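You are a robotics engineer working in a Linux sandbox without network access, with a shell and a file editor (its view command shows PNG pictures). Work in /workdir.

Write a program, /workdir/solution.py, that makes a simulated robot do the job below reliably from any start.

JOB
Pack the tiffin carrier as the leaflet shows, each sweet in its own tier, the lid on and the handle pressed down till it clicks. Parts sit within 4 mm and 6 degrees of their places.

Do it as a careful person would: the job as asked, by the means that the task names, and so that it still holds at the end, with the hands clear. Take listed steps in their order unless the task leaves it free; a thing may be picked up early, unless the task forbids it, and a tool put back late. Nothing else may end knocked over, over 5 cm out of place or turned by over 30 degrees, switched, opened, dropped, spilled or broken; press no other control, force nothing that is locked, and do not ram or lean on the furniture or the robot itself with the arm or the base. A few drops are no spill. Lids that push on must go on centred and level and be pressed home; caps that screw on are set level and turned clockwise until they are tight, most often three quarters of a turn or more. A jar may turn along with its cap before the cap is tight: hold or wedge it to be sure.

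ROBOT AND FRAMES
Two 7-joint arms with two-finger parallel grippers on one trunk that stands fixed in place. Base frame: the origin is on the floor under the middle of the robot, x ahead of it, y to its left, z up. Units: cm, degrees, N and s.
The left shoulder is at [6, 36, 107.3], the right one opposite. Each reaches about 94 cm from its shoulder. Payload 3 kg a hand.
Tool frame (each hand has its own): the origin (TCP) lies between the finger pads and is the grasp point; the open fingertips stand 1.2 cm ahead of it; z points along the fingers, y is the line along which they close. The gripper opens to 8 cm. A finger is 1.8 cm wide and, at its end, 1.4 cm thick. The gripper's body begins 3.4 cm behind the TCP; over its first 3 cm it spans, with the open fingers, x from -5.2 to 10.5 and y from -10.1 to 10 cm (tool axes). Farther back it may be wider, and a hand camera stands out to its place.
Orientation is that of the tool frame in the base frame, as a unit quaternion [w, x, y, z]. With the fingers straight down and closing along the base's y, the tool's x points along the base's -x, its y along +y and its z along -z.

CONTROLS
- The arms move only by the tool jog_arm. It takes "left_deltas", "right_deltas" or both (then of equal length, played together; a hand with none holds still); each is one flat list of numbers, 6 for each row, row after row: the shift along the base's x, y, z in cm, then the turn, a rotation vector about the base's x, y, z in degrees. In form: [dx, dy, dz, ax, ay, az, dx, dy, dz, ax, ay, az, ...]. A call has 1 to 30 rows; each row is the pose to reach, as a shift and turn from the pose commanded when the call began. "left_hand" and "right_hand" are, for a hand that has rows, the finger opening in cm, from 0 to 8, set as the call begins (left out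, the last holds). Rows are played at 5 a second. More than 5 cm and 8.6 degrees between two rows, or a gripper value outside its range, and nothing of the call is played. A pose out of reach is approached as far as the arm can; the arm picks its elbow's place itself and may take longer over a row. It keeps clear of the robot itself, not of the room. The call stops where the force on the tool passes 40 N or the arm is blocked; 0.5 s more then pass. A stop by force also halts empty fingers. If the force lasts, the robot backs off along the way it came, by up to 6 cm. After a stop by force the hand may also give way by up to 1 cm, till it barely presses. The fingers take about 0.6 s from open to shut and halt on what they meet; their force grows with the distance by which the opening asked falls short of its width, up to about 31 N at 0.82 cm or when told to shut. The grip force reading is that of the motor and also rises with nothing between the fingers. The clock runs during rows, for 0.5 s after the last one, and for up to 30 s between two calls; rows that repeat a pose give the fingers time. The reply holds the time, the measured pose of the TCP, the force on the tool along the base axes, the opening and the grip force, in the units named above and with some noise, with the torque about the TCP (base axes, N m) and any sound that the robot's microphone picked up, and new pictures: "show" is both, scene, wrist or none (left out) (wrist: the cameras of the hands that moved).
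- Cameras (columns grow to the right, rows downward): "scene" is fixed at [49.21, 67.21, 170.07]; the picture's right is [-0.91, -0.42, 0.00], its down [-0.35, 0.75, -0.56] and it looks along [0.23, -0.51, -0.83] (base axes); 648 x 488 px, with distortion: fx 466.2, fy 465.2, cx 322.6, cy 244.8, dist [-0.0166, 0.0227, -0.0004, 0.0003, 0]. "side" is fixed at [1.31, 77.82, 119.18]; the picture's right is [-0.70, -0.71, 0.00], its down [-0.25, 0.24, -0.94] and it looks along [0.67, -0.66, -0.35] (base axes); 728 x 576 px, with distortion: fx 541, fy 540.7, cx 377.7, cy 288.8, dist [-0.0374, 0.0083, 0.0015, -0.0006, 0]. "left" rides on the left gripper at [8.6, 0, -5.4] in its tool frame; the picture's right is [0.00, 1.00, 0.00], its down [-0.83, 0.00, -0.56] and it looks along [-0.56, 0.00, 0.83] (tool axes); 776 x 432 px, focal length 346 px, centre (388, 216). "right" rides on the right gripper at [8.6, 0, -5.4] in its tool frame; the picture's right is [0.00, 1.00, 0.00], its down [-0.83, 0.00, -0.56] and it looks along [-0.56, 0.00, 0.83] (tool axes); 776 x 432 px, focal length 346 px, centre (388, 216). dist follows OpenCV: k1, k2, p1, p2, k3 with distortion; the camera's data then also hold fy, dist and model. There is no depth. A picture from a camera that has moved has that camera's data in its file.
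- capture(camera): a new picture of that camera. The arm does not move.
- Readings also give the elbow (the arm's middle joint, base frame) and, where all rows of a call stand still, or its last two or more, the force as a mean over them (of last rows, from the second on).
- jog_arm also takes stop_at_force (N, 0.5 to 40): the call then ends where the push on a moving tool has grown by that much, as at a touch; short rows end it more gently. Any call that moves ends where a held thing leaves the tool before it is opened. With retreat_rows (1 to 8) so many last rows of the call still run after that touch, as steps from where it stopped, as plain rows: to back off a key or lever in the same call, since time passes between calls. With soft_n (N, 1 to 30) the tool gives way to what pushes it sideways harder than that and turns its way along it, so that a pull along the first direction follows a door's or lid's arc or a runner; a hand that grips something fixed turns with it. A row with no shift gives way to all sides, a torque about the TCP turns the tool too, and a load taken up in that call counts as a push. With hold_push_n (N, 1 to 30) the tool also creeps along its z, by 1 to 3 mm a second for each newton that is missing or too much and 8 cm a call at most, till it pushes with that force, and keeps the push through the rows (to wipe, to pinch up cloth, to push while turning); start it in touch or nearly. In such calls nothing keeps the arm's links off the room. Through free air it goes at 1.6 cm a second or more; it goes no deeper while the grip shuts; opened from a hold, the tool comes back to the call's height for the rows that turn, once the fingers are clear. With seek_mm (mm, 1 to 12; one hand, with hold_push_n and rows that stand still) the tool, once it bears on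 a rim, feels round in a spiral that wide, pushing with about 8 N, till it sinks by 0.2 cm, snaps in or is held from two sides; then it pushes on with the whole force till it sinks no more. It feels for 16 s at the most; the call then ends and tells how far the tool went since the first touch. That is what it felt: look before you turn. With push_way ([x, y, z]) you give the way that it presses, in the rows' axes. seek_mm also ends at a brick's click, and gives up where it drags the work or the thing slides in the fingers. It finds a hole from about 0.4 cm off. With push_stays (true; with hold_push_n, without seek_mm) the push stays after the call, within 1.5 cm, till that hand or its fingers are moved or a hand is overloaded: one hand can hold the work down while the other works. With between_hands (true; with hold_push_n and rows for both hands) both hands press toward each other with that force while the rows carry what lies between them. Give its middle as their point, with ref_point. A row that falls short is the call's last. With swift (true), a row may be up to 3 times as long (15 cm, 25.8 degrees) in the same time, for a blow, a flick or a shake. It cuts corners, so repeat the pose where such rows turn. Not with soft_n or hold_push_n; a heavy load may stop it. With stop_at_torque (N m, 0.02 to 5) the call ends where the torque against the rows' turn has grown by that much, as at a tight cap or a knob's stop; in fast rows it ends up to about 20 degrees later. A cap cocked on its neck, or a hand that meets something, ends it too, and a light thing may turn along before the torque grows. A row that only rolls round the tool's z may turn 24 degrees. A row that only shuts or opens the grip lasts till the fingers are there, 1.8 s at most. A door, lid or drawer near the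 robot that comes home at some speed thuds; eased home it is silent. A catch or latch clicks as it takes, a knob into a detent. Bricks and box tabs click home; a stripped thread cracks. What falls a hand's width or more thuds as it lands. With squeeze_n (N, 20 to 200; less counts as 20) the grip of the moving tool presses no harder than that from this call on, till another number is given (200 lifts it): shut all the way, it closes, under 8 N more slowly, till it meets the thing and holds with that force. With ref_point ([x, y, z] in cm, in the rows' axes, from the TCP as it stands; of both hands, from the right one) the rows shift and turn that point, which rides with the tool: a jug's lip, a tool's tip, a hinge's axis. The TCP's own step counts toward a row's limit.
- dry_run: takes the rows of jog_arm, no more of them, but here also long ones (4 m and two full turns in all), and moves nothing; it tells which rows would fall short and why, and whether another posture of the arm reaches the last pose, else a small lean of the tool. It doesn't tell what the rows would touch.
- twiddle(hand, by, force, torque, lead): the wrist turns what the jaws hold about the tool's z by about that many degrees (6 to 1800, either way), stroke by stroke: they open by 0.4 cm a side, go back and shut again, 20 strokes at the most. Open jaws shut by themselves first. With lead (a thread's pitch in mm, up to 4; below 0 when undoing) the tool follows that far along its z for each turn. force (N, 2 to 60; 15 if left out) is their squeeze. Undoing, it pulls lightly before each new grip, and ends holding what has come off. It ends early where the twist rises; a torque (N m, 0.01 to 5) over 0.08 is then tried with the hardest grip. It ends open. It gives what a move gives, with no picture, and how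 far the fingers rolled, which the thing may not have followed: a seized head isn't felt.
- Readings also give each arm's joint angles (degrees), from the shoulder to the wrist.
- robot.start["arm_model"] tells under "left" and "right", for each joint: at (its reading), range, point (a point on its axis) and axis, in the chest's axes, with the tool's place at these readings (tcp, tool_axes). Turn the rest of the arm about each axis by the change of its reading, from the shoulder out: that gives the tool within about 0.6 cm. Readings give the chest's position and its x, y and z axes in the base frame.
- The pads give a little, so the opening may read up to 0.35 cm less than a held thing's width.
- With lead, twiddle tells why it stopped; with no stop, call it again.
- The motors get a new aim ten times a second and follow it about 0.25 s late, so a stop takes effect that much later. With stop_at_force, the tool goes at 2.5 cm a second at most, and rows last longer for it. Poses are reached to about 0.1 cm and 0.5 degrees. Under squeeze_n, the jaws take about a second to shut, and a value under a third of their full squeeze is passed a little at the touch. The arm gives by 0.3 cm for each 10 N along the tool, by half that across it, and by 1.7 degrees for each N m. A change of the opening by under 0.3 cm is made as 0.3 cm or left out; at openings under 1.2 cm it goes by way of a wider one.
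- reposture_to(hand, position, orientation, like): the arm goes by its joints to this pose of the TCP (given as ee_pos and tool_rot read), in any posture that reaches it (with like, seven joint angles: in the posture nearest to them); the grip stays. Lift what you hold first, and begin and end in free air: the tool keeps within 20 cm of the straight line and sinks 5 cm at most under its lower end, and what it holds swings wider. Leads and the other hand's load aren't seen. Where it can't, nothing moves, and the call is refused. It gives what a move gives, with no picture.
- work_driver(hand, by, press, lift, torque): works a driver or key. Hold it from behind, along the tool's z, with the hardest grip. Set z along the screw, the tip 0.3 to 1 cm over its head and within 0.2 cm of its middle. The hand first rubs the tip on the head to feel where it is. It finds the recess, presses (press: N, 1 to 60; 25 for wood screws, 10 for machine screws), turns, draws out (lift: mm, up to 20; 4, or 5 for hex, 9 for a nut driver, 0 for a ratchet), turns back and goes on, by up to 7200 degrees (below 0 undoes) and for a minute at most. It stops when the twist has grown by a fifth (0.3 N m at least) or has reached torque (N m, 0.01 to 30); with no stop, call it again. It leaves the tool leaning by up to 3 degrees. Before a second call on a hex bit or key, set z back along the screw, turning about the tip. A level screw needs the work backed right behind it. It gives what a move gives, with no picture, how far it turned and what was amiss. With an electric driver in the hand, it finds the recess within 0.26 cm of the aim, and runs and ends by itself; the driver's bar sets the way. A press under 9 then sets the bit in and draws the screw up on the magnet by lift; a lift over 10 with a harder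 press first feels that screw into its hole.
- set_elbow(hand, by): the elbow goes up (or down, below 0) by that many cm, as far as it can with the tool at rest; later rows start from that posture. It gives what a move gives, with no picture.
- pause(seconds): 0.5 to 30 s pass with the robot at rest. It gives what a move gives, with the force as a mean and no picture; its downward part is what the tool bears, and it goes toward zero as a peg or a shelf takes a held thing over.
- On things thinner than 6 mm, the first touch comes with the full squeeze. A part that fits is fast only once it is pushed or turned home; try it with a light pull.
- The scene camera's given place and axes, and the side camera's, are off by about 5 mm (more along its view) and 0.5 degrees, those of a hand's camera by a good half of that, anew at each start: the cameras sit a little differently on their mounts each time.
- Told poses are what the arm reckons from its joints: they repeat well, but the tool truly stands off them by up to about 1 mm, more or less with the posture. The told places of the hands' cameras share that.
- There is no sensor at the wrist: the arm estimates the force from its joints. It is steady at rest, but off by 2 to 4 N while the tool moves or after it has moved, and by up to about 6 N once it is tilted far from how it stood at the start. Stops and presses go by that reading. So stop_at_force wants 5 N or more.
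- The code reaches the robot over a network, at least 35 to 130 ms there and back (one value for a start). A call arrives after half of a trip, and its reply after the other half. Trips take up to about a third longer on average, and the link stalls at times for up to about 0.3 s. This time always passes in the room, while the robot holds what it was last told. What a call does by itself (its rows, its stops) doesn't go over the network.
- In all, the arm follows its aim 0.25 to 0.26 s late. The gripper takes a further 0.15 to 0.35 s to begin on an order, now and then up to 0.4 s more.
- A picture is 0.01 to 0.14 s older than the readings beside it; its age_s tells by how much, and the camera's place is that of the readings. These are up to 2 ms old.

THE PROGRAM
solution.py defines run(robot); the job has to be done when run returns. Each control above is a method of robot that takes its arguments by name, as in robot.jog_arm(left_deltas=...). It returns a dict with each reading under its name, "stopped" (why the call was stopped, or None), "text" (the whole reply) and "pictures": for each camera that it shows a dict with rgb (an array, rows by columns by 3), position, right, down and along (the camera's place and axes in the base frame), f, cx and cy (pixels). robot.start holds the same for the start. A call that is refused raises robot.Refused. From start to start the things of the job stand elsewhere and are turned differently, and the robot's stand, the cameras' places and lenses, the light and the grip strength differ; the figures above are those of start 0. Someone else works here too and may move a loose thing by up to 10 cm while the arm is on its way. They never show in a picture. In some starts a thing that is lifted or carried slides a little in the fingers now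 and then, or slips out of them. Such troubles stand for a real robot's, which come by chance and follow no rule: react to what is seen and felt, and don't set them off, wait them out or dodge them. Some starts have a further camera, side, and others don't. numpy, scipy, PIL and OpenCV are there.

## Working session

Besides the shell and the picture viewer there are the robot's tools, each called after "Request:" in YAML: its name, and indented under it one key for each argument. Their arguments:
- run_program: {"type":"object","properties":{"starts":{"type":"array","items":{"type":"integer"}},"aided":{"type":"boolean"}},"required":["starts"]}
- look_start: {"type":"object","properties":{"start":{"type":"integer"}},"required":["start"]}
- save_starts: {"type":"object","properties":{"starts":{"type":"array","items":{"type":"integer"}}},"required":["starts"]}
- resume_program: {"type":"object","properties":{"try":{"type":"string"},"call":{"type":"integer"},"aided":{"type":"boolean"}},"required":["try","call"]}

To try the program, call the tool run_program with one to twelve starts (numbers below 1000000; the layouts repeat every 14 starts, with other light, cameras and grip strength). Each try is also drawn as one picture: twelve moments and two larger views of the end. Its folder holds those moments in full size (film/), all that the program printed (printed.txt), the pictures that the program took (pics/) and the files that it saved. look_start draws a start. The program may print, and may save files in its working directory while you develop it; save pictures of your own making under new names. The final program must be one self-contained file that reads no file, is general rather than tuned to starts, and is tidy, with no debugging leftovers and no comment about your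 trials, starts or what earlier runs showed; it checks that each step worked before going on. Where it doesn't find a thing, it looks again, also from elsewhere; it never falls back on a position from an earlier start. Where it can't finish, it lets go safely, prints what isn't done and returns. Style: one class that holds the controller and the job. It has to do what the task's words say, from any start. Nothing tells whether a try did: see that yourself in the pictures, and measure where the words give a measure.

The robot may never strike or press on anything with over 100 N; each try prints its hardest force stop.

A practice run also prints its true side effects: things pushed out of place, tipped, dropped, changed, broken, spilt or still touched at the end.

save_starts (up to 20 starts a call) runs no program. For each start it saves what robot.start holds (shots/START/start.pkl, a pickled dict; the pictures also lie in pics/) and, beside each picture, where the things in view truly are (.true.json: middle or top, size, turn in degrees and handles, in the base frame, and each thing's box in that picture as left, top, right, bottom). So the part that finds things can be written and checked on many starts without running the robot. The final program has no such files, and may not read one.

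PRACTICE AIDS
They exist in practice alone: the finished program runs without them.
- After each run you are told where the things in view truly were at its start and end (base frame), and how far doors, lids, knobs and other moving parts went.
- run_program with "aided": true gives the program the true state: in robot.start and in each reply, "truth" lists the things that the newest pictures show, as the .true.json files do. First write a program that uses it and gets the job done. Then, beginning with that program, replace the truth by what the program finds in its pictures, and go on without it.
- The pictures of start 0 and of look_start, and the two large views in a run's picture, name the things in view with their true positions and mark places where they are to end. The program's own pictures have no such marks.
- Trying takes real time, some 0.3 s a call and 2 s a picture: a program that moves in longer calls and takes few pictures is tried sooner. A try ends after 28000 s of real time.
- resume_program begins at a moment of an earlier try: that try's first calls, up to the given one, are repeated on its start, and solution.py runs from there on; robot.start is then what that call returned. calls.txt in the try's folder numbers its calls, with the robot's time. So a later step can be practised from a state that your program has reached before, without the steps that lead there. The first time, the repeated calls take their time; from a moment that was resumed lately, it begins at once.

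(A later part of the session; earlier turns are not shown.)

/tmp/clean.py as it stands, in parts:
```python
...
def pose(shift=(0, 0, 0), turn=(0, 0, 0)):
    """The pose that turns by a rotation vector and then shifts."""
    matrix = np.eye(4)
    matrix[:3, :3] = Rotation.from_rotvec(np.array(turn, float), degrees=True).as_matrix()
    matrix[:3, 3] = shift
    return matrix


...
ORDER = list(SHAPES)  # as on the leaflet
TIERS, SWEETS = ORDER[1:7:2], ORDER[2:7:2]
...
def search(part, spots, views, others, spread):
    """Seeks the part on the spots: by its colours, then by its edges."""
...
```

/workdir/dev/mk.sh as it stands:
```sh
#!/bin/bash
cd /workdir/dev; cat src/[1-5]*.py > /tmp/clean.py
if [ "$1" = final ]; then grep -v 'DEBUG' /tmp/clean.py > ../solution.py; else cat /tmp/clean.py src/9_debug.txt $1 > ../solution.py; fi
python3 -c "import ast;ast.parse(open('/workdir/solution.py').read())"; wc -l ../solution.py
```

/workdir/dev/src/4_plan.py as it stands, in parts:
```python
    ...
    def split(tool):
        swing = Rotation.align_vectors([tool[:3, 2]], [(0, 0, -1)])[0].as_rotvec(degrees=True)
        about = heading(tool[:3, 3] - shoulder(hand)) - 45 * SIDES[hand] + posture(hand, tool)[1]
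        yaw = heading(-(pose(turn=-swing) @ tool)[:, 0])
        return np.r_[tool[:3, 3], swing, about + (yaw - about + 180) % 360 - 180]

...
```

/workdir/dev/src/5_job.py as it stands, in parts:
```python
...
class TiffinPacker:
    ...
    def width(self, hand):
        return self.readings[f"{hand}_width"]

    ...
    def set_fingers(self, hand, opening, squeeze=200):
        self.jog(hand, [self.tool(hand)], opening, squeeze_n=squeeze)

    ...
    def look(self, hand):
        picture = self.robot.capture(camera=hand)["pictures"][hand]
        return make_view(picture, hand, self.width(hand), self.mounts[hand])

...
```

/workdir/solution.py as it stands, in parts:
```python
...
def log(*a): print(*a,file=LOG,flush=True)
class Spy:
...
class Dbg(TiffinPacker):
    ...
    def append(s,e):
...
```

Request:
run_program:
  starts: [114,115,116,117,118,119,120,121,122,123,124,125]
  aided: true

```text
start 114: the program ran to its end; ended at 463 s after 330 calls; force stops 0; side effects: none; picture: runs/052_start114/film.png
truly, at the start (base frame, cm): tiffin frame middle [82.5, 24.8, 80.7], turned 26.0 degrees; green tiffin tier middle [81.2, 59.3, 74.6], turned 71.0 degrees; palm cake middle [71.2, -18.1, 73.6], turned 16.0 degrees; yellow tiffin tier middle [71.4, 41.3, 74.6], turned 168.0 degrees; cotton cake middle [65.0, 20.9, 74.4], turned -179.0 degrees; blue tiffin tier middle [83.7, 5.9, 74.6], turned -31.0 degrees; coconut custard middle [58.9, -1.8, 73.6], turned -68.0 degrees; tiffin lid middle [63.7, 63.3, 73.8], turned -72.0 degrees; tiffin handle middle [90.3, -14.6, 73.3], turned 140.0 degrees; sweets board middle [65.9, 10.1, 72.4], turned -76.0 degrees
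truly, at the end (base frame, cm): tiffin frame middle [82.5, 24.8, 80.7], turned 26.0 degrees; green tiffin tier middle [82.6, 24.8, 74.9], turned 26.0 degrees; palm cake middle [82.5, 24.8, 74.5], turned 26.0 degrees; yellow tiffin tier middle [82.5, 24.8, 79.7], turned -154.0 degrees; cotton cake middle [82.4, 24.9, 79.3], turned -167.0 degrees; blue tiffin tier middle [82.5, 24.8, 84.5], turned 27.0 degrees; coconut custard middle [82.7, 24.8, 84.1], turned -57.0 degrees; tiffin lid middle [82.5, 24.8, 88.3], turned -106.0 degrees; tiffin handle middle [82.5, 24.8, 91.5], turned 26.0 degrees
The carrier is packed and its handle has clicked.
MB 274 t 462.5 calls 330 packed 9

start 115: the program ran to its end; ended at 509 s after 382 calls; force stops 0; side effects: none; picture: runs/052_start115/film.png
truly, at the start (base frame, cm): tiffin frame middle [80.9, 12.3, 80.7], turned -84.0 degrees; green tiffin tier middle [84.9, 32.8, 74.6], turned -174.0 degrees; palm cake middle [66.0, -19.3, 74.1], turned 74.0 degrees; yellow tiffin tier middle [65.6, 31.6, 74.6], turned -24.0 degrees; cotton cake middle [66.6, 16.9, 73.6], turned -112.0 degrees; blue tiffin tier middle [82.0, -8.0, 74.6], turned -23.0 degrees; coconut custard middle [58.8, 18.6, 73.6], turned 89.0 degrees; tiffin lid middle [86.5, 56.3, 73.8], turned 140.0 degrees; tiffin handle middle [79.7, -23.0, 73.3], turned 170.0 degrees; sweets board middle [64.6, -6.8, 72.4], turned -85.0 degrees
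truly, at the end (base frame, cm): tiffin frame middle [76.0, 7.1, 80.7], turned -91.0 degrees; green tiffin tier middle [75.9, 7.1, 74.9], turned -91.0 degrees; palm cake middle [75.9, 7.0, 74.5], turned 32.0 degrees; yellow tiffin tier middle [76.0, 7.0, 79.7], turned -90.0 degrees; cotton cake middle [76.1, 6.8, 79.3], turned -143.0 degrees; blue tiffin tier middle [76.0, 7.0, 84.5], turned -91.0 degrees; coconut custard middle [76.0, 7.0, 84.1], turned 45.0 degrees; tiffin lid middle [76.0, 7.0, 88.3], turned 79.0 degrees; tiffin handle middle [76.0, 7.1, 91.5], turned -91.0 degrees
Trouble: the coconut custard isn't where it was.
The carrier is packed and its handle has clicked.
MB 273 t 508.8 calls 382 packed 9

start 116: the program ran to its end; ended at 473 s after 359 calls; force stops 0; side effects: none; picture: runs/052_start116/film.png
truly, at the start (base frame, cm): tiffin frame middle [83.0, 14.7, 80.7], turned 151.0 degrees; green tiffin tier middle [87.6, 38.8, 74.6], turned 74.0 degrees; palm cake middle [74.7, -31.9, 73.6], turned 152.0 degrees; yellow tiffin tier middle [65.8, 34.5, 74.6], turned 4.0 degrees; cotton cake middle [59.9, -9.9, 74.4], turned 47.0 degrees; blue tiffin tier middle [86.7, -7.3, 74.6], turned 105.0 degrees; coconut custard middle [74.9, -22.6, 73.6], turned 96.0 degrees; tiffin lid middle [70.8, 52.0, 73.8], turned -179.0 degrees; tiffin handle middle [71.8, -3.6, 73.3], turned 87.0 degrees; sweets board middle [61.5, -2.7, 72.4], turned -91.0 degrees
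truly, at the end (base frame, cm): tiffin frame middle [63.0, 16.0, 80.7], turned -91.0 degrees; green tiffin tier middle [62.9, 16.0, 74.9], turned -91.0 degrees; palm cake middle [62.9, 16.0, 74.5], turned 148.0 degrees; yellow tiffin tier middle [63.0, 16.1, 79.7], turned -91.0 degrees; cotton cake middle [63.0, 16.0, 79.3], turned 151.0 degrees; blue tiffin tier middle [62.9, 16.0, 84.5], turned 90.0 degrees; coconut custard middle [63.0, 16.0, 84.1], turned 6.0 degrees; tiffin lid middle [63.0, 16.1, 88.3], turned 151.0 degrees; tiffin handle middle [63.0, 16.0, 91.5], turned -91.0 degrees
The carrier is packed and its handle has clicked.
MB 269 t 472.7 calls 359 packed 9

start 117: the program ran to its end; ended at 594 s after 436 calls; force stops 0; side effects: none; picture: runs/052_start117/film.png
truly, at the start (base frame, cm): tiffin frame middle [81.7, 13.3, 80.7], turned 107.0 degrees; green tiffin tier middle [82.9, 34.5, 74.6], turned 5.0 degrees; palm cake middle [67.9, 6.7, 73.6], turned 141.0 degrees; yellow tiffin tier middle [64.1, 23.4, 74.6], turned -36.0 degrees; cotton cake middle [57.7, -11.5, 73.6], turned -47.0 degrees; blue tiffin tier middle [79.2, -12.7, 74.6], turned -88.0 degrees; coconut custard middle [60.8, -22.6, 74.1], turned 69.0 degrees; tiffin lid middle [90.7, 50.8, 73.8], turned 180.0 degrees; tiffin handle middle [79.6, -30.0, 73.3], turned -148.0 degrees; sweets board middle [64.5, -10.0, 72.4], turned -90.0 degrees
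truly, at the end (base frame, cm): tiffin frame middle [67.4, 60.9, 80.7], turned 91.0 degrees; green tiffin tier middle [67.5, 60.9, 74.9], turned 91.0 degrees; palm cake middle [67.4, 60.9, 74.5], turned -133.0 degrees; yellow tiffin tier middle [67.4, 61.0, 79.7], turned -89.0 degrees; cotton cake middle [67.5, 61.0, 79.3], turned 26.0 degrees; blue tiffin tier middle [67.4, 61.0, 84.5], turned -89.0 degrees; coconut custard middle [67.5, 60.9, 84.1], turned 24.0 degrees; tiffin lid middle [67.4, 60.9, 88.3], turned -44.0 degrees; tiffin handle middle [67.4, 60.9, 91.5], turned 91.0 degrees
Trouble: the blue tier slipped out of the fingers.
Trouble: the handle slipped out of the fingers.
Trouble: the handle slipped out of the fingers.
The carrier is packed and its handle has clicked.
MB 272 t 594.4 calls 436 packed 9

start 118: the program ran to its end; ended at 698 s after 473 calls; force stops 0; side effects: none; picture: runs/052_start118/film.png
truly, at the start (base frame, cm): tiffin frame middle [82.7, 10.3, 80.7], turned 100.0 degrees; green tiffin tier middle [85.9, 29.7, 74.6], turned 10.0 degrees; palm cake middle [65.7, -15.0, 74.4], turned 54.0 degrees; yellow tiffin tier middle [63.2, 28.7, 74.6], turned -121.0 degrees; cotton cake middle [62.8, 12.6, 73.6], turned 58.0 degrees; blue tiffin tier middle [79.8, -13.1, 74.6], turned -164.0 degrees; coconut custard middle [66.1, 3.9, 73.6], turned -127.0 degrees; tiffin lid middle [73.9, 48.9, 73.8], turned -48.0 degrees; tiffin handle middle [81.7, -33.7, 73.3], turned 8.0 degrees; sweets board middle [65.3, -16.1, 72.4], turned -90.0 degrees
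truly, at the end (base frame, cm): tiffin frame middle [66.0, 65.0, 80.7], turned 91.0 degrees; green tiffin tier middle [66.0, 65.0, 74.9], turned 91.0 degrees; palm cake middle [66.0, 64.9, 74.5], turned 129.0 degrees; yellow tiffin tier middle [66.0, 64.9, 79.7], turned -89.0 degrees; cotton cake middle [65.9, 64.8, 79.3], turned 115.0 degrees; blue tiffin tier middle [66.1, 65.0, 84.5], turned -89.0 degrees; coconut custard middle [66.0, 64.9, 84.1], turned -46.0 degrees; tiffin lid middle [66.0, 65.0, 88.3], turned -47.0 degrees; tiffin handle middle [66.0, 65.0, 91.5], turned -89.0 degrees
Trouble: the coconut custard slipped out of the fingers.
Trouble: the handle slipped out of the fingers.
Trouble: the handle slipped out of the fingers.
The carrier is packed and its handle has clicked.
MB 280 t 697.7 calls 473 packed 9

start 119: the program ran to its end; ended at 539 s after 393 calls; force stops 0; side effects: none; picture: runs/052_start119/film.png
truly, at the start (base frame, cm): tiffin frame middle [83.4, 18.8, 80.7], turned -110.0 degrees; green tiffin tier middle [85.2, 37.1, 74.6], turned 20.0 degrees; palm cake middle [63.1, 5.2, 73.6], turned -22.0 degrees; yellow tiffin tier middle [66.2, 29.1, 74.6], turned -68.0 degrees; cotton cake middle [71.6, 13.2, 73.6], turned 92.0 degrees; blue tiffin tier middle [87.0, -2.4, 74.6], turned -89.0 degrees; coconut custard middle [65.2, -10.0, 74.4], turned -42.0 degrees; tiffin lid middle [70.0, 55.9, 73.8], turned 119.0 degrees; tiffin handle middle [90.1, -20.8, 73.3], turned 1.0 degrees; sweets board middle [68.7, -12.4, 72.4], turned -79.0 degrees
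truly, at the end (base frame, cm): tiffin frame middle [72.1, 71.2, 80.7], turned -92.0 degrees; green tiffin tier middle [72.1, 71.1, 74.9], turned 88.0 degrees; palm cake middle [72.1, 71.0, 74.5], turned 81.0 degrees; yellow tiffin tier middle [72.1, 71.1, 79.7], turned -92.0 degrees; cotton cake middle [72.0, 71.1, 79.3], turned 141.0 degrees; blue tiffin tier middle [72.1, 71.2, 84.5], turned -92.0 degrees; coconut custard middle [72.0, 71.0, 84.1], turned -1.0 degrees; tiffin lid middle [72.1, 71.1, 88.3], turned 42.0 degrees; tiffin handle middle [72.1, 71.2, 91.5], turned -92.0 degrees
Trouble: the coconut custard slipped out of the fingers.
The carrier is packed and its handle has clicked.
MB 276 t 539.2 calls 393 packed 9

start 120: the program ran to its end; ended at 495 s after 374 calls; force stops 0; side effects: none; picture: runs/052_start120/film.png
truly, at the start (base frame, cm): tiffin frame middle [82.8, 16.9, 80.7], turned 146.0 degrees; green tiffin tier middle [79.8, 39.8, 74.6], turned 156.0 degrees; palm cake middle [60.3, 19.3, 73.6], turned 69.0 degrees; yellow tiffin tier middle [62.3, 35.6, 74.6], turned 101.0 degrees; cotton cake middle [58.8, 2.9, 74.1], turned -121.0 degrees; blue tiffin tier middle [81.5, -1.6, 74.6], turned -91.0 degrees; coconut custard middle [71.9, -25.2, 73.6], turned -157.0 degrees; tiffin lid middle [80.0, 57.0, 73.8], turned -109.0 degrees; tiffin handle middle [85.2, -22.1, 73.3], turned -116.0 degrees; sweets board middle [64.5, -5.0, 72.4], turned -90.0 degrees
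truly, at the end (base frame, cm): tiffin frame middle [80.7, 22.0, 80.7], turned 146.0 degrees; green tiffin tier middle [80.6, 22.0, 74.9], turned 146.0 degrees; palm cake middle [80.7, 21.9, 74.5], turned 65.0 degrees; yellow tiffin tier middle [80.7, 22.0, 79.7], turned 146.0 degrees; cotton cake middle [80.7, 22.0, 79.3], turned 153.0 degrees; blue tiffin tier middle [80.7, 22.0, 84.5], turned -34.0 degrees; coconut custard middle [80.7, 21.9, 84.1], turned 4.0 degrees; tiffin lid middle [80.7, 22.0, 88.3], turned -140.0 degrees; tiffin handle middle [80.7, 22.0, 91.5], turned -34.0 degrees
Trouble: the frame isn't where it was.
The carrier is packed and its handle has clicked.
MB 273 t 494.7 calls 374 packed 9

start 121: the program ran to its end; ended at 577 s after 396 calls; force stops 0; side effects: none; picture: runs/052_start121/film.png
truly, at the start (base frame, cm): tiffin frame middle [81.2, 12.1, 80.7], turned -20.0 degrees; green tiffin tier middle [82.9, 48.9, 74.6], turned 53.0 degrees; palm cake middle [63.9, 4.4, 73.6], turned -104.0 degrees; yellow tiffin tier middle [64.2, 17.5, 74.6], turned 101.0 degrees; cotton cake middle [84.1, 28.1, 73.6], turned 39.0 degrees; blue tiffin tier middle [83.1, -6.7, 74.6], turned -175.0 degrees; coconut custard middle [57.5, -5.5, 73.6], turned -110.0 degrees; tiffin lid middle [64.9, 45.3, 73.8], turned -29.0 degrees; tiffin handle middle [78.1, -23.5, 73.3], turned -138.0 degrees; sweets board middle [64.5, -10.0, 72.4], turned -90.0 degrees
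truly, at the end (base frame, cm): tiffin frame middle [74.0, 68.2, 80.7], turned 89.0 degrees; green tiffin tier middle [74.0, 68.2, 74.9], turned -91.0 degrees; palm cake middle [74.1, 68.2, 74.5], turned -105.0 degrees; yellow tiffin tier middle [74.0, 68.2, 79.7], turned 89.0 degrees; cotton cake middle [74.1, 68.1, 79.3], turned -22.0 degrees; blue tiffin tier middle [74.0, 68.2, 84.5], turned -91.0 degrees; coconut custard middle [73.9, 68.1, 84.1], turned -110.0 degrees; tiffin lid middle [74.0, 68.3, 88.3], turned -15.0 degrees; tiffin handle middle [74.0, 68.2, 91.5], turned -91.0 degrees
Trouble: the green tier isn't where it was.
The carrier is packed and its handle has clicked.
MB 275 t 576.6 calls 396 packed 9

start 122: the program ran to its end; ended at 545 s after 378 calls; force stops 0; side effects: none; picture: runs/052_start122/film.png
truly, at the start (base frame, cm): tiffin frame middle [66.1, 7.8, 80.7], turned -154.0 degrees; green tiffin tier middle [85.9, 32.8, 74.6], turned -133.0 degrees; palm cake middle [67.2, -24.3, 74.4], turned -167.0 degrees; yellow tiffin tier middle [64.5, 30.7, 74.6], turned 106.0 degrees; cotton cake middle [80.6, 18.9, 73.6], turned -113.0 degrees; blue tiffin tier middle [86.2, -8.6, 74.6], turned 135.0 degrees; coconut custard middle [76.2, -26.5, 73.6], turned -65.0 degrees; tiffin lid middle [66.4, 51.5, 73.8], turned -4.0 degrees; tiffin handle middle [91.0, -28.6, 73.3], turned -147.0 degrees; sweets board middle [64.2, -14.9, 72.4], turned -87.0 degrees
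truly, at the end (base frame, cm): tiffin frame middle [64.1, 13.4, 80.7], turned -91.0 degrees; green tiffin tier middle [64.0, 13.3, 74.9], turned 89.0 degrees; palm cake middle [64.0, 13.4, 74.5], turned -167.0 degrees; yellow tiffin tier middle [64.1, 13.3, 79.7], turned 89.0 degrees; cotton cake middle [64.3, 13.3, 79.3], turned -9.0 degrees; blue tiffin tier middle [64.1, 13.3, 84.5], turned 88.0 degrees; coconut custard middle [64.0, 13.4, 84.1], turned -158.0 degrees; tiffin lid middle [64.1, 13.3, 88.3], turned -23.0 degrees; tiffin handle middle [64.1, 13.4, 91.5], turned -91.0 degrees
Trouble: the lid slipped out of the fingers.
The carrier is packed and its handle has clicked.
MB 276 t 544.7 calls 378 packed 9

start 123: the program ran to its end; ended at 485 s after 352 calls; force stops 0; side effects: none; picture: runs/052_start123/film.png
truly, at the start (base frame, cm): tiffin frame middle [75.6, 15.6, 80.7], turned -82.0 degrees; green tiffin tier middle [90.4, 23.9, 74.6], turned -93.0 degrees; palm cake middle [61.1, 2.8, 74.1], turned -87.0 degrees; yellow tiffin tier middle [67.6, 33.6, 74.6], turned 13.0 degrees; cotton cake middle [63.7, 18.6, 73.6], turned -6.0 degrees; blue tiffin tier middle [78.7, -9.1, 74.6], turned 177.0 degrees; coconut custard middle [77.0, 1.6, 73.6], turned 81.0 degrees; tiffin lid middle [77.7, 52.9, 73.8], turned -75.0 degrees; tiffin handle middle [76.9, -27.9, 73.3], turned 116.0 degrees; sweets board middle [64.5, -10.0, 72.4], turned -90.0 degrees
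truly, at the end (base frame, cm): tiffin frame middle [65.0, 68.9, 80.7], turned -90.0 degrees; green tiffin tier middle [65.0, 68.9, 74.9], turned -90.0 degrees; palm cake middle [64.9, 69.1, 74.5], turned 49.0 degrees; yellow tiffin tier middle [65.0, 68.8, 79.7], turned -90.0 degrees; cotton cake middle [65.1, 68.8, 79.3], turned 10.0 degrees; blue tiffin tier middle [65.0, 68.8, 84.5], turned 90.0 degrees; coconut custard middle [65.1, 68.9, 84.1], turned 53.0 degrees; tiffin lid middle [65.0, 68.8, 88.3], turned -60.0 degrees; tiffin handle middle [65.0, 68.9, 91.5], turned -90.0 degrees
The carrier is packed and its handle has clicked.
MB 279 t 484.5 calls 352 packed 9

start 124: the program ran to its end; ended at 587 s after 440 calls; force stops 0; side effects: none; picture: runs/052_start124/film.png
truly, at the start (base frame, cm): tiffin frame middle [65.0, 27.8, 80.7], turned -30.0 degrees; green tiffin tier middle [91.7, 30.4, 74.6], turned -87.0 degrees; palm cake middle [68.6, -33.7, 73.6], turned -34.0 degrees; yellow tiffin tier middle [63.3, 5.8, 74.6], turned -85.0 degrees; cotton cake middle [78.5, 13.0, 73.6], turned -46.0 degrees; blue tiffin tier middle [88.3, -8.4, 74.6], turned -24.0 degrees; coconut custard middle [70.5, -16.6, 74.2], turned -49.0 degrees; tiffin lid middle [76.6, 52.1, 73.8], turned -150.0 degrees; tiffin handle middle [84.0, -25.5, 73.3], turned -22.0 degrees; sweets board middle [65.4, -14.9, 72.4], turned -90.0 degrees
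truly, at the end (base frame, cm): tiffin frame middle [65.8, 27.2, 80.7], turned 89.0 degrees; green tiffin tier middle [65.8, 27.2, 74.9], turned 89.0 degrees; palm cake middle [65.8, 27.2, 74.5], turned 70.0 degrees; yellow tiffin tier middle [65.8, 27.2, 79.7], turned -91.0 degrees; cotton cake middle [65.9, 27.1, 79.3], turned 28.0 degrees; blue tiffin tier middle [65.9, 27.2, 84.5], turned 89.0 degrees; coconut custard middle [65.8, 27.1, 84.1], turned 16.0 degrees; tiffin lid middle [65.9, 27.3, 88.3], turned -168.0 degrees; tiffin handle middle [65.8, 27.2, 91.5], turned -91.0 degrees
The carrier is packed and its handle has clicked.
MB 276 t 586.8 calls 440 packed 9

start 125: the program ran to its end; ended at 487 s after 359 calls; force stops 0; side effects: none; picture: runs/052_start125/film.png
truly, at the start (base frame, cm): tiffin frame middle [78.6, 12.2, 80.7], turned 47.0 degrees; green tiffin tier middle [82.8, 31.8, 74.6], turned -144.0 degrees; palm cake middle [58.3, -25.1, 74.0], turned 174.0 degrees; yellow tiffin tier middle [64.1, 32.8, 74.6], turned -112.0 degrees; cotton cake middle [64.4, 0.7, 73.6], turned 74.0 degrees; blue tiffin tier middle [77.7, -11.4, 74.6], turned -108.0 degrees; coconut custard middle [62.3, 11.5, 73.6], turned -7.0 degrees; tiffin lid middle [83.5, 54.7, 73.8], turned -96.0 degrees; tiffin handle middle [91.1, -30.9, 73.3], turned 140.0 degrees; sweets board middle [64.5, -15.0, 72.4], turned -90.0 degrees
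truly, at the end (base frame, cm): tiffin frame middle [78.7, 12.1, 80.7], turned 48.0 degrees; green tiffin tier middle [78.7, 12.1, 74.9], turned -133.0 degrees; palm cake middle [78.8, 12.1, 74.5], turned -138.0 degrees; yellow tiffin tier middle [78.7, 12.1, 79.7], turned -133.0 degrees; cotton cake middle [78.8, 12.0, 79.3], turned 76.0 degrees; blue tiffin tier middle [78.8, 12.1, 84.5], turned -132.0 degrees; coconut custard middle [78.8, 12.2, 84.1], turned -65.0 degrees; tiffin lid middle [78.8, 12.1, 88.3], turned -154.0 degrees; tiffin handle middle [78.7, 12.1, 91.5], turned -133.0 degrees
The carrier is packed and its handle has clicked.
MB 276 t 487.0 calls 359 packed 9
```

```bash
cd /workdir/dev; cat > t22.py <<'E'
import glob,re,numpy as np
from collections import defaultdict
np.set_printoptions(precision=2,suppress=True,linewidth=200)
R=defaultdict(list); F=defaultdict(list)
for d in sorted(glob.glob('/workdir/runs/0[345][0-9]_start*/log.txt')):
    if d[14:17] not in ('037','045','049','050','051','052'): continue
    seq=defaultdict(list)
    for l in open(d):
        m=re.match(r'\s+SEAT c\d+ (palm cake|cotton cake|coconut custard) \[(.*?)\] \S+ err\[(.*?)\].*true \[(.*?)\]',l)
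        if m: seq[m[1]].append([np.array(m[i].split(),float)[:2] for i in (2,3,4)])
    for n,s in seq.items():
        R[n].append((len(s),*[np.linalg.norm(x) for x in s[-1]])); F[n].append([np.linalg.norm(x) for x in s[0]])
for n,r in R.items():
    r=np.array(r); f=np.array(F[n]); print(n,len(r),'looks',np.bincount(r[:,0].astype(int)),'rms meas,err,true',np.sqrt((r[:,1:]**2).mean(0)),'first',np.sqrt((np.minimum(f,.5)**2).mean(0))); print('  top true',np.sort(r[:,3])[-8:],'top err',np.sort(r[:,2])[-5:])
E
python3 t22.py
```

```text
palm cake 44 looks [ 0 41  3] rms meas,err,true [0.09 0.12 0.12] first [0.13 0.12 0.16]
  top true [0.14 0.14 0.14 0.14 0.2  0.2  0.22 0.22] top err [0.18 0.19 0.22 0.22 0.3 ]
cotton cake 43 looks [ 0 36  6  1] rms meas,err,true [0.12 0.15 0.15] first [0.17 0.15 0.19]
  top true [0.22 0.22 0.22 0.22 0.22 0.22 0.22 0.28] top err [0.23 0.24 0.26 0.28 0.3 ]
coconut custard 43 looks [ 0 41  1  1] rms meas,err,true [0.11 0.13 0.13] first [0.12 0.14 0.13]
  top true [0.2  0.2  0.2  0.2  0.2  0.22 0.22 0.22] top err [0.22 0.23 0.24 0.25 0.26]
```

```bash
cd /workdir/dev; cat > t23.py <<'E'
import glob,re
for d in sorted(glob.glob('/workdir/runs/0[2-5][0-9]_start*/log.txt')):
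    if d[14:17] not in ('020','024','025','037','045','049','050','051','052'): continue
    L=open(d).read().split('\n')
    for i,l in enumerate(L):
        if l.startswith('TROUBLE') and 'slipped' in l:
            p=[x for x in L[:i] if x.startswith('PICK')][-1]; st=[x for x in L[max(i-7,0):i] if 'held thing' in x and 'None' in x]
            m=st and re.search(r'\[(.*?)\]',st[-1]); fr=re.search(r'from \[(.*?)\] to \[(.*?)\]',p)
            import numpy as np
            a,b=[np.array(x.split(),float) for x in fr.groups()]
            if m: q=np.array(m[1].split(','),float); print(l.split('the ')[1][:6],'z%.0f'%q[2],'%.0f/%.0f'%(np.linalg.norm((q-a)[:2]),np.linalg.norm((q-b)[:2])),end=' | ')
            else: print(l.split('the ')[1][:6],'?',end=' | ')
E
python3 t23.py
```

```text
coconu z77 14/31 | blue t z85 60/17 | lid sl z78 14/28 | blue t z88 8/18 | cotton ? | lid sl z78 0/27 | blue t z85 3/22 | coconu ? | lid sl z78 11/33 | handle ? | handle z98 15/8 | green  ? | green  z85 5/23 | handle z77 16/7 | handle z77 7/13 | green  z79 5/28 | green  z90 15/14 | coconu ? | lid sl z77 13/30 | frame  z94 16/39 | green  ? | coconu ? | coconu z80 11/22 | green  z79 10/24 | green  z78 5/24 | cotton ? | blue t z92 59/16 | handle z82 65/45 | handle z81 15/25 | coconu z77 13/48 | handle z82 39/22 | handle z85 49/62 | coconu z77 47/35 | lid sl z85 23/19 | 
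```

```bash
cd /workdir/dev; cat > x_drop.txt <<'E'

class Drop(Dbg):
    done=()
    def convey(s,hand,target):
        name=s.loads[hand].name; k=int(abs(s.robot.start['left_ee_pos'][0])*100)
        rng=np.random.default_rng(k); chosen=rng.choice(ORDER[1:],3,replace=False)
        over='frame' in s.places and norm((target@s.loads[hand].pose-s.places['frame'])[:2,3])<1 
        if name in chosen and name not in s.done and over:
            s.done+=(name,); rng=np.random.default_rng(k+s.packed); off=rng.normal(size=3)*(1,1,0)*rng.choice([.3,1,2])
            super().convey(hand,pose(off)@target); w=s.width(hand); log('DROP',name,off)
            s.set_fingers(hand,min(w+2.5,8)); s.robot.pause(seconds=1); s.look(hand); t=s.robot.truth; log('  LANDED',name in t and (np.subtract(t[name]['centre'],s.places['frame'][:3,3]),t[name]['tilt'],t[name]['yaw']))
            s.set_fingers(hand,w if name in SWEETS else 0)
        super().convey(hand,target)
def run(robot):
    global DEBUG
    DEBUG=job=Drop(Spy(robot))
    try: job.run()
    except Exception: log(traceback.format_exc()); print(traceback.format_exc()[-300:])
E
./mk.sh x_drop.txt
```

```text
1655 ../solution.py
```

Request:
run_program:
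  starts: [126,127,128,129,130,131]
  aided: true

```text
start 126: the program ran to its end; ended at 360 s after 243 calls; force stops 0; side effects: none; picture: runs/053_start126/film.png
truly, at the start (base frame, cm): tiffin frame middle [76.3, 3.9, 80.7], turned -92.0 degrees; green tiffin tier middle [88.2, 30.6, 74.6], turned -96.0 degrees; palm cake middle [61.5, -35.6, 73.6], turned 131.0 degrees; yellow tiffin tier middle [69.9, 22.8, 74.6], turned -180.0 degrees; cotton cake middle [61.1, -12.4, 74.4], turned 113.0 degrees; blue tiffin tier middle [81.3, -14.1, 74.6], turned -152.0 degrees; coconut custard middle [60.8, -21.0, 74.4], turned 173.0 degrees; tiffin lid middle [72.7, 51.1, 73.8], turned -52.0 degrees; tiffin handle middle [81.3, -33.6, 73.3], turned -150.0 degrees; sweets board middle [63.6, -18.4, 72.4], turned -104.0 degrees
truly, at the end (base frame, cm): tiffin frame middle [70.9, 3.2, 80.7], turned -90.0 degrees; green tiffin tier middle [70.9, 3.2, 74.9], turned 90.0 degrees; palm cake middle [70.9, 3.3, 74.5], turned 162.0 degrees; yellow tiffin tier middle [70.9, 3.2, 79.7], turned -89.0 degrees; cotton cake middle [73.0, 3.7, 79.3], turned 98.0 degrees; blue tiffin tier middle [81.3, -14.1, 74.6], turned -152.0 degrees; coconut custard middle [60.8, -21.0, 74.4], turned 173.0 degrees; tiffin lid middle [72.7, 51.1, 73.8], turned -52.0 degrees; tiffin handle middle [81.3, -33.6, 73.3], turned -150.0 degrees
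Trouble: the green tier slipped out of the fingers.
Trouble: the cotton cake slipped out of the fingers.
Trouble: the cotton cake can't be reached in its tier.
Trouble: the cotton cake can't be reached in its tier.
Trouble: the cotton cake can't be reached in its tier.
Trouble: the cotton cake can't be reached in its tier.
Trouble: the cotton cake can't be reached in its tier.
Trouble: the cotton cake can't be reached in its tier.
Trouble: the cotton cake can't be reached in its tier.
Trouble: the cotton cake can't be reached in its tier.
Trouble: the cotton cake can't be reached in its tier.
Not packed: cotton cake, blue tier, coconut custard, lid, handle.

start 127: the program ran to its end; ended at 550 s after 299 calls; force stops 0; side effects: none; picture: runs/053_start127/film.png
truly, at the start (base frame, cm): tiffin frame middle [71.6, 10.5, 80.7], turned 84.0 degrees; green tiffin tier middle [84.0, 28.2, 74.6], turned -108.0 degrees; palm cake middle [62.9, -25.4, 74.1], turned 52.0 degrees; yellow tiffin tier middle [64.8, 41.8, 74.6], turned -78.0 degrees; cotton cake middle [61.8, -14.0, 74.4], turned 171.0 degrees; blue tiffin tier middle [85.4, -3.4, 74.6], turned -86.0 degrees; coconut custard middle [66.4, 25.8, 73.6], turned 72.0 degrees; tiffin lid middle [82.1, 48.7, 73.8], turned 146.0 degrees; tiffin handle middle [78.5, -21.3, 73.3], turned 161.0 degrees; sweets board middle [62.4, -12.6, 72.4], turned -84.0 degrees
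truly, at the end (base frame, cm): tiffin frame middle [68.0, 8.1, 80.7], turned 89.0 degrees; green tiffin tier middle [68.0, 8.2, 74.9], turned 88.0 degrees; palm cake middle [67.9, 8.0, 74.5], turned 67.0 degrees; yellow tiffin tier middle [67.9, 8.7, 88.4], turned -91.0 degrees; cotton cake middle [61.8, -14.0, 74.4], turned 171.0 degrees; blue tiffin tier middle [85.4, -3.4, 74.6], turned -86.0 degrees; coconut custard middle [66.4, 25.8, 73.6], turned 72.0 degrees; tiffin lid middle [82.1, 48.7, 73.8], turned 146.0 degrees; tiffin handle middle [78.5, -21.3, 73.3], turned 161.0 degrees
Trouble: the green tier slipped out of the fingers.
Trouble: the yellow tier slipped out of the fingers.
Trouble: the frame is nowhere to be seen.
Trouble: the yellow tier isn't where it was.
Trouble: the yellow tier isn't where it was.
Trouble: the yellow tier is nowhere to be seen.
Trouble: the yellow tier isn't where it was.
Trouble: the frame is nowhere to be seen.
Trouble: the frame is nowhere to be seen.
Trouble: the frame is nowhere to be seen.
Trouble: the yellow tier isn't where it was.
Not packed: yellow tier, cotton cake, blue tier, coconut custard, lid, handle.

start 128: the program ran to its end; ended at 359 s after 248 calls; force stops 0; side effects: none; picture: runs/053_start128/film.png
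truly, at the start (base frame, cm): tiffin frame middle [82.5, 24.8, 80.7], turned 26.0 degrees; green tiffin tier middle [81.2, 59.3, 74.6], turned 71.0 degrees; palm cake middle [71.2, -18.1, 73.6], turned 16.0 degrees; yellow tiffin tier middle [71.4, 41.3, 74.6], turned 168.0 degrees; cotton cake middle [65.0, 20.9, 74.4], turned -179.0 degrees; blue tiffin tier middle [83.7, 5.9, 74.6], turned -31.0 degrees; coconut custard middle [58.9, -1.8, 73.6], turned -68.0 degrees; tiffin lid middle [63.7, 63.3, 73.8], turned -72.0 degrees; tiffin handle middle [90.3, -14.6, 73.3], turned 140.0 degrees; sweets board middle [65.9, 10.1, 72.4], turned -76.0 degrees
truly, at the end (base frame, cm): tiffin frame middle [82.7, 25.1, 80.7], turned 26.0 degrees; green tiffin tier middle [82.7, 25.3, 74.9], turned 26.0 degrees; palm cake middle [81.8, 26.4, 74.5], turned 162.0 degrees; yellow tiffin tier middle [71.4, 41.3, 74.6], turned 168.0 degrees; cotton cake middle [65.0, 20.9, 74.4], turned -179.0 degrees; blue tiffin tier middle [83.7, 5.9, 74.6], turned -31.0 degrees; coconut custard middle [58.9, -1.8, 73.6], turned -68.0 degrees; tiffin lid middle [63.7, 63.3, 73.8], turned -72.0 degrees; tiffin handle middle [90.3, -14.6, 73.3], turned 140.0 degrees
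Trouble: the fingers missed the palm cake.
Trouble: the palm cake slipped out of the fingers.
Trouble: the fingers met something at the palm cake.
Trouble: the fingers met something at the palm cake.
Trouble: the fingers met something at the palm cake.
Trouble: the fingers met something at the palm cake.
Trouble: the fingers met something at the palm cake.
Trouble: the fingers met something at the palm cake.
Trouble: the fingers met something at the palm cake.
Not packed: palm cake, yellow tier, cotton cake, blue tier, coconut custard, lid, handle.

start 129: the program ran to its end; ended at 445 s after 262 calls; force stops 0; side effects: none; picture: runs/053_start129/film.png
truly, at the start (base frame, cm): tiffin frame middle [80.9, 12.3, 80.7], turned -84.0 degrees; green tiffin tier middle [84.9, 32.8, 74.6], turned -174.0 degrees; palm cake middle [66.0, -19.3, 74.1], turned 74.0 degrees; yellow tiffin tier middle [65.6, 31.6, 74.6], turned -24.0 degrees; cotton cake middle [66.6, 16.9, 73.6], turned -112.0 degrees; blue tiffin tier middle [82.0, -8.0, 74.6], turned -23.0 degrees; coconut custard middle [58.8, 18.6, 73.6], turned 89.0 degrees; tiffin lid middle [86.5, 56.3, 73.8], turned 140.0 degrees; tiffin handle middle [79.7, -23.0, 73.3], turned 170.0 degrees; sweets board middle [64.6, -6.8, 72.4], turned -85.0 degrees
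truly, at the end (base frame, cm): tiffin frame middle [74.9, 6.9, 80.7], turned -90.0 degrees; green tiffin tier middle [74.9, 6.9, 74.9], turned -90.0 degrees; palm cake middle [75.0, 6.9, 74.5], turned -30.0 degrees; yellow tiffin tier middle [75.3, 6.3, 88.4], turned -90.0 degrees; cotton cake middle [66.6, 16.9, 73.6], turned -112.0 degrees; blue tiffin tier middle [82.0, -8.0, 74.6], turned -23.0 degrees; coconut custard middle [58.8, 18.6, 73.6], turned 89.0 degrees; tiffin lid middle [86.5, 56.3, 73.8], turned 140.0 degrees; tiffin handle middle [79.7, -23.0, 73.3], turned 170.0 degrees
Trouble: the yellow tier slipped out of the fingers.
Trouble: the yellow tier isn't where it was.
Trouble: the yellow tier isn't where it was.
Trouble: the yellow tier isn't where it was.
Trouble: the yellow tier isn't where it was.
Trouble: the yellow tier isn't where it was.
Trouble: there is no way to bring the yellow tier to the carrier.
Trouble: the yellow tier isn't where it was.
Trouble: there is no way to bring the yellow tier to the carrier.
Trouble: the yellow tier isn't where it was.
Not packed: yellow tier, cotton cake, blue tier, coconut custard, lid, handle.

start 130: the program ran to its end; ended at 520 s after 231 calls; force stops 0; side effects: none; picture: runs/053_start130/film.png
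truly, at the start (base frame, cm): tiffin frame middle [83.0, 14.7, 80.7], turned 151.0 degrees; green tiffin tier middle [87.6, 38.8, 74.6], turned 74.0 degrees; palm cake middle [74.7, -31.9, 73.6], turned 152.0 degrees; yellow tiffin tier middle [65.8, 34.5, 74.6], turned 4.0 degrees; cotton cake middle [59.9, -9.9, 74.4], turned 47.0 degrees; blue tiffin tier middle [86.7, -7.3, 74.6], turned 105.0 degrees; coconut custard middle [74.9, -22.6, 73.6], turned 96.0 degrees; tiffin lid middle [70.8, 52.0, 73.8], turned -179.0 degrees; tiffin handle middle [71.8, -3.6, 73.3], turned 87.0 degrees; sweets board middle [61.5, -2.7, 72.4], turned -91.0 degrees
truly, at the end (base frame, cm): tiffin frame middle [62.9, 15.9, 80.7], turned -89.0 degrees; green tiffin tier middle [62.7, 16.9, 90.0], turned -89.0 degrees; palm cake middle [74.7, -31.9, 73.6], turned 152.0 degrees; yellow tiffin tier middle [65.8, 34.5, 74.6], turned 4.0 degrees; cotton cake middle [59.9, -9.9, 74.4], turned 47.0 degrees; blue tiffin tier middle [86.7, -7.3, 74.6], turned 105.0 degrees; coconut custard middle [74.9, -22.6, 73.6], turned 96.0 degrees; tiffin lid middle [70.8, 52.0, 73.8], turned -179.0 degrees; tiffin handle middle [71.8, -3.6, 73.3], turned 87.0 degrees
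Trouble: the green tier slipped out of the fingers.
Trouble: the green tier isn't where it was.
Trouble: the green tier isn't where it was.
Trouble: the green tier isn't where it was.
Trouble: the green tier isn't where it was.
Trouble: the green tier isn't where it was.
Trouble: the green tier isn't where it was.
Trouble: the green tier isn't where it was.
Trouble: the green tier isn't where it was.
Not packed: green tier, palm cake, yellow tier, cotton cake, blue tier, coconut custard, lid, handle.

start 131: the program ran to its end; ended at 390 s after 180 calls; force stops 0; side effects: pinto green on the floor; picture: runs/053_start131/film.png
truly, at the start (base frame, cm): tiffin frame middle [81.7, 13.3, 80.7], turned 107.0 degrees; green tiffin tier middle [82.9, 34.5, 74.6], turned 5.0 degrees; palm cake middle [67.9, 6.7, 73.6], turned 141.0 degrees; yellow tiffin tier middle [64.1, 23.4, 74.6], turned -36.0 degrees; cotton cake middle [57.7, -11.5, 73.6], turned -47.0 degrees; blue tiffin tier middle [79.2, -12.7, 74.6], turned -88.0 degrees; coconut custard middle [60.8, -22.6, 74.1], turned 69.0 degrees; tiffin lid middle [90.7, 50.8, 73.8], turned 180.0 degrees; tiffin handle middle [79.6, -30.0, 73.3], turned -148.0 degrees; sweets board middle [64.5, -10.0, 72.4], turned -90.0 degrees
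truly, at the end (base frame, cm): tiffin frame middle [66.9, 59.6, 80.7], turned 91.0 degrees; green tiffin tier middle [39.5, 55.0, 2.6], turned 141.0 degrees; palm cake middle [67.9, 6.7, 73.6], turned 141.0 degrees; yellow tiffin tier middle [64.1, 23.4, 74.6], turned -36.0 degrees; cotton cake middle [57.7, -11.5, 73.6], turned -47.0 degrees; blue tiffin tier middle [79.2, -12.7, 74.6], turned -88.0 degrees; coconut custard middle [60.8, -22.6, 74.1], turned 69.0 degrees; tiffin lid middle [90.7, 50.8, 73.8], turned 180.0 degrees; tiffin handle middle [79.6, -30.0, 73.3], turned -148.0 degrees
Trouble: the green tier slipped out of the fingers.
Trouble: the green tier slipped out of the fingers.
Trouble: the green tier is nowhere to be seen.
Trouble: the green tier is nowhere to be seen.
Trouble: the green tier is nowhere to be seen.
Trouble: the green tier is nowhere to be seen.
Trouble: the green tier is nowhere to be seen.
Trouble: the green tier is nowhere to be seen.
Trouble: the green tier is nowhere to be seen.
Not packed: green tier, palm cake, yellow tier, cotton cake, blue tier, coconut custard, lid, handle.
```

```bash
cd /workdir/runs; grep -h -A1 "^DROP" 053*/log.txt | grep -v "^--" | cut -c1-150; grep -h LANDED 053*/log.txt; grep -v REPOST 053_start128/log.txt | grep -B8 -m1 "missed" | cut -c1-150; grep -v REPOST 053_start128/log.txt | grep -B5 -m2 "met something" | cut -c1-170; grep -v REPOST 053_start131/log.txt | grep -B6 "slipped" | cut -c1-170
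```

```text
DROP green tier [-0.25  0.02  0.  ]
   c52 t90 l [76.25, 2.93, 95.9] F [0.1, 0.1, 1.7] w 2.9 2.9 0.1  
DROP cotton cake [ 1.77  0.46 -0.  ]
   c157 t231 r [72.86, 3.56, 94.71] F [0.7, -0.6, -0.7] w 7.02 7.02 0.1  thud
DROP yellow tier [-0.16  0.86  0.  ]
   c171 t243 l [62.58, 9.03, 95.94] F [1.0, 0.8, 0.0] w 2.9 2.9 0.0  
DROP palm cake [-0.86  0.79 -0.  ]
   c128 t187 l [81.55, 25.92, 94.63] F [0.7, -1.6, 0.3] w 6.98 6.98 0.1  thud
DROP yellow tier [-0.01 -0.19  0.  ]
   c149 t214 l [69.78, 6.48, 96.03] F [0.3, -0.2, 0.6] w 2.9 2.91 0.1  
DROP green tier [-0.35  1.56 -0.  ]
   c50 t88 l [68.0, 17.53, 96.01] F [0.9, -0.4, -1.4] w 2.9 2.88 0.0  
DROP green tier [-1.05  2.27  0.  ]
   c68 t116 l [60.64, 62.17, 95.94] F [0.3, -0.3, -0.1] w 2.91 2.89 0.0  
  LANDED (array([-0.19,  0.32,  2.9 ]), 0, 90.0)
  LANDED (array([1.99, 0.58, 7.3 ]), 0, 98.0)
  LANDED (array([-0.17,  0.67, 16.4 ]), 0, -91.0)
  LANDED (array([-0.81,  0.81,  2.5 ]), 0, 162.0)
  LANDED (array([ 0.17, -0.37, 16.4 ]), 10, -90.0)
  LANDED (array([-0.16,  1.03, 18.  ]), 23, -89.0)
  LANDED (array([-21.52,  -8.82, -67.6 ]), 24, 118.0)
   c67 t105 r [71.18, -18.45, 74.68] F [-0.8, -0.3, -0.6] w 4.5 4.61 0.1  
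   closed 4.5 4.61
   forces c70 4.61 [0.0, 0.0, 0.0]
   c71 t110 r [71.18, -18.45, 74.68] F [-0.8, -0.2, -0.6] w 6.59 6.59 0.1  
   c72 t112 r [71.18, -18.45, 74.68] F [-0.7, -0.2, -0.6] w 4.4 4.32 0.0  
   closed 4.4 4.32
   forces c75 4.32 [0.0, 0.1, 0.1]
   c76 t116 r [71.18, -18.45, 74.68] F [-1.0, -0.2, -0.5] w 6.59 6.62 0.1  
TROUBLE c76 the fingers missed the palm cake
TROUBLE c138 the palm cake slipped out of the fingers
   c146 t210 l [82.39, 25.09, 100.05] F [1.1, 0.1, -0.2] w 8.0 8.0 0.1  
  obs c147 palm cake err[ 0.16  0.19 -0.06] yaw0.0 tilt0.6/0  
  SEAT c147 palm cake [-0.94  1.05 -0.  ] 0.0 err[0.15 0.22 0.07] yaw0.0 tilt0.0/0 true [-0.9  1.1  0.9]
   c152 t218 l [82.41, 25.92, 76.98] F [0.2, 0.8, 1.0] w None 5.28 0.0 stopped in row 7 (left hand): the force on th 
TROUBLE c153 the fingers met something at the palm cake
   c161 t232 l [82.53, 25.19, 100.05] F [2.2, -0.4, 0.4] w 8.0 8.0 0.1  
  obs c162 palm cake err[0.1  0.19 0.1 ] yaw0.0 tilt0.5/0  
  SEAT c162 palm cake [-0.91  1.07 -0.  ] 0.0 err[0.11 0.18 0.07] yaw0.0 tilt0.0/0 true [-0.8  1.2  0.9]
   c167 t239 l [82.52, 25.98, 77.01] F [0.7, -2.1, 1.7] w None 5.28 0.2 stopped in row 8 (left hand): the force on th 
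TROUBLE c168 the fingers met something at the palm cake
PICK c38 green tier left cost 0.6 lean 0 yaw 0 slant 0 from [82.83 34.39 72.1 ] to [67.02 59.81 72.32]
  obs c42 green tier err[-0.06  0.02 -0.01] yaw0.2 tilt0.2/0  
  obs c44 green tier err[-0.06  0.03  0.06] yaw0.2 tilt0.2/0  
   c46 t85 l [82.32, 39.88, 76.07] F [1.3, -0.1, -0.2] w None 3.03 0.1  
   c47 t86 l [82.36, 39.89, 76.09] F [1.6, -0.3, -0.1] w 0.0 0.41 49.1  
   c48 t87 l [82.38, 39.93, 78.61] F [0.4, -0.6, -1.5] w None 0.0 36.3 stopped in row 1 (left hand): the held thing  
TROUBLE c48 the green tier slipped out of the fingers
--
  load c65 green tier sup 0.85/0.85 n55 d [ 0.01  0.03 -0.  ] [-0.8 -0.   0.1] err[-0.03  0.04  0.02] yaw-0.5 tilt1.2/1
  conveyed c65-67 6s
DROP green tier [-1.05  2.27  0.  ]
   c68 t116 l [60.64, 62.17, 95.94] F [0.3, -0.3, -0.1] w 2.91 2.89 0.0  
  LANDED (array([-21.52,  -8.82, -67.6 ]), 24, 118.0)
   c71 t119 l [60.64, 62.17, 95.93] F [0.2, -0.4, -0.2] w 0.0 0.0 38.0  
TROUBLE c71 the green tier slipped out of the fingers
```

```bash
cd /workdir/dev; for s in 127 129 130; do grep -v '^   c\|REPOST' ../runs/053_start$s/log.txt | awk '/slipped/{n++} /DROP/{f=1} f' | sed -n 3,8p | cut -c1-150; ls ../runs/053_start$s/v*.pkl | sed 's/.*v\([0-9]*\).pkl/\1/' | awk -v c=$(grep -A3 DROP ../runs/053_start$s/log.txt | grep -o "^   c[0-9]*" | head -1 | tr -dc 0-9) '$1>c' | head -9 | tr '\n' ' '; echo; done
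```

```text
TROUBLE c174 the yellow tier slipped out of the fingers
  obs c184 frame UNSEEN  MISS ['frame']
  obs c190 yellow tier err[  4.01 -27.53 -15.66] yaw-21.5 tilt27.5/0  MISS ['frame']
TROUBLE c190 the frame is nowhere to be seen
  obs c196 yellow tier err[  7.08   9.43 -13.22] yaw14.1 tilt18.3/0 MOVED ['yellow tier 35.4'] 
PICK c196 yellow tier left cost 3.5 lean 0 yaw 165 slant 0 from [74.38 17.58 72.71] to [68.07  8.05 77.12]
173 178 180 182 184 187 190 194 196 
TROUBLE c152 the yellow tier slipped out of the fingers
PICK c157 yellow tier right cost 3.4 lean 0 yaw 0 slant 10 from [88.01 -8.32 73.84] to [74.97  6.87 77.12]
  obs c161 yellow tier UNSEEN  MISS ['yellow tier']
  obs c164 yellow tier UNSEEN  MISS ['yellow tier']
TROUBLE c164 the yellow tier isn't where it was
  obs c168 yellow tier UNSEEN  MISS ['yellow tier']
151 155 157 161 164 166 168 170 172 
TROUBLE c53 the green tier slipped out of the fingers
PICK c68 green tier right cost 3.4 lean 10 yaw 0 slant 0 from [ 64.06 -13.72  72.47] to [62.83 15.62 72.32]
  obs c73 green tier UNSEEN  MISS ['green tier']
  obs c76 green tier UNSEEN  MISS ['green tier']
TROUBLE c76 the green tier isn't where it was
  obs c80 green tier UNSEEN  MISS ['green tier']
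052 056 058 060 062 065 068 073 076 
```

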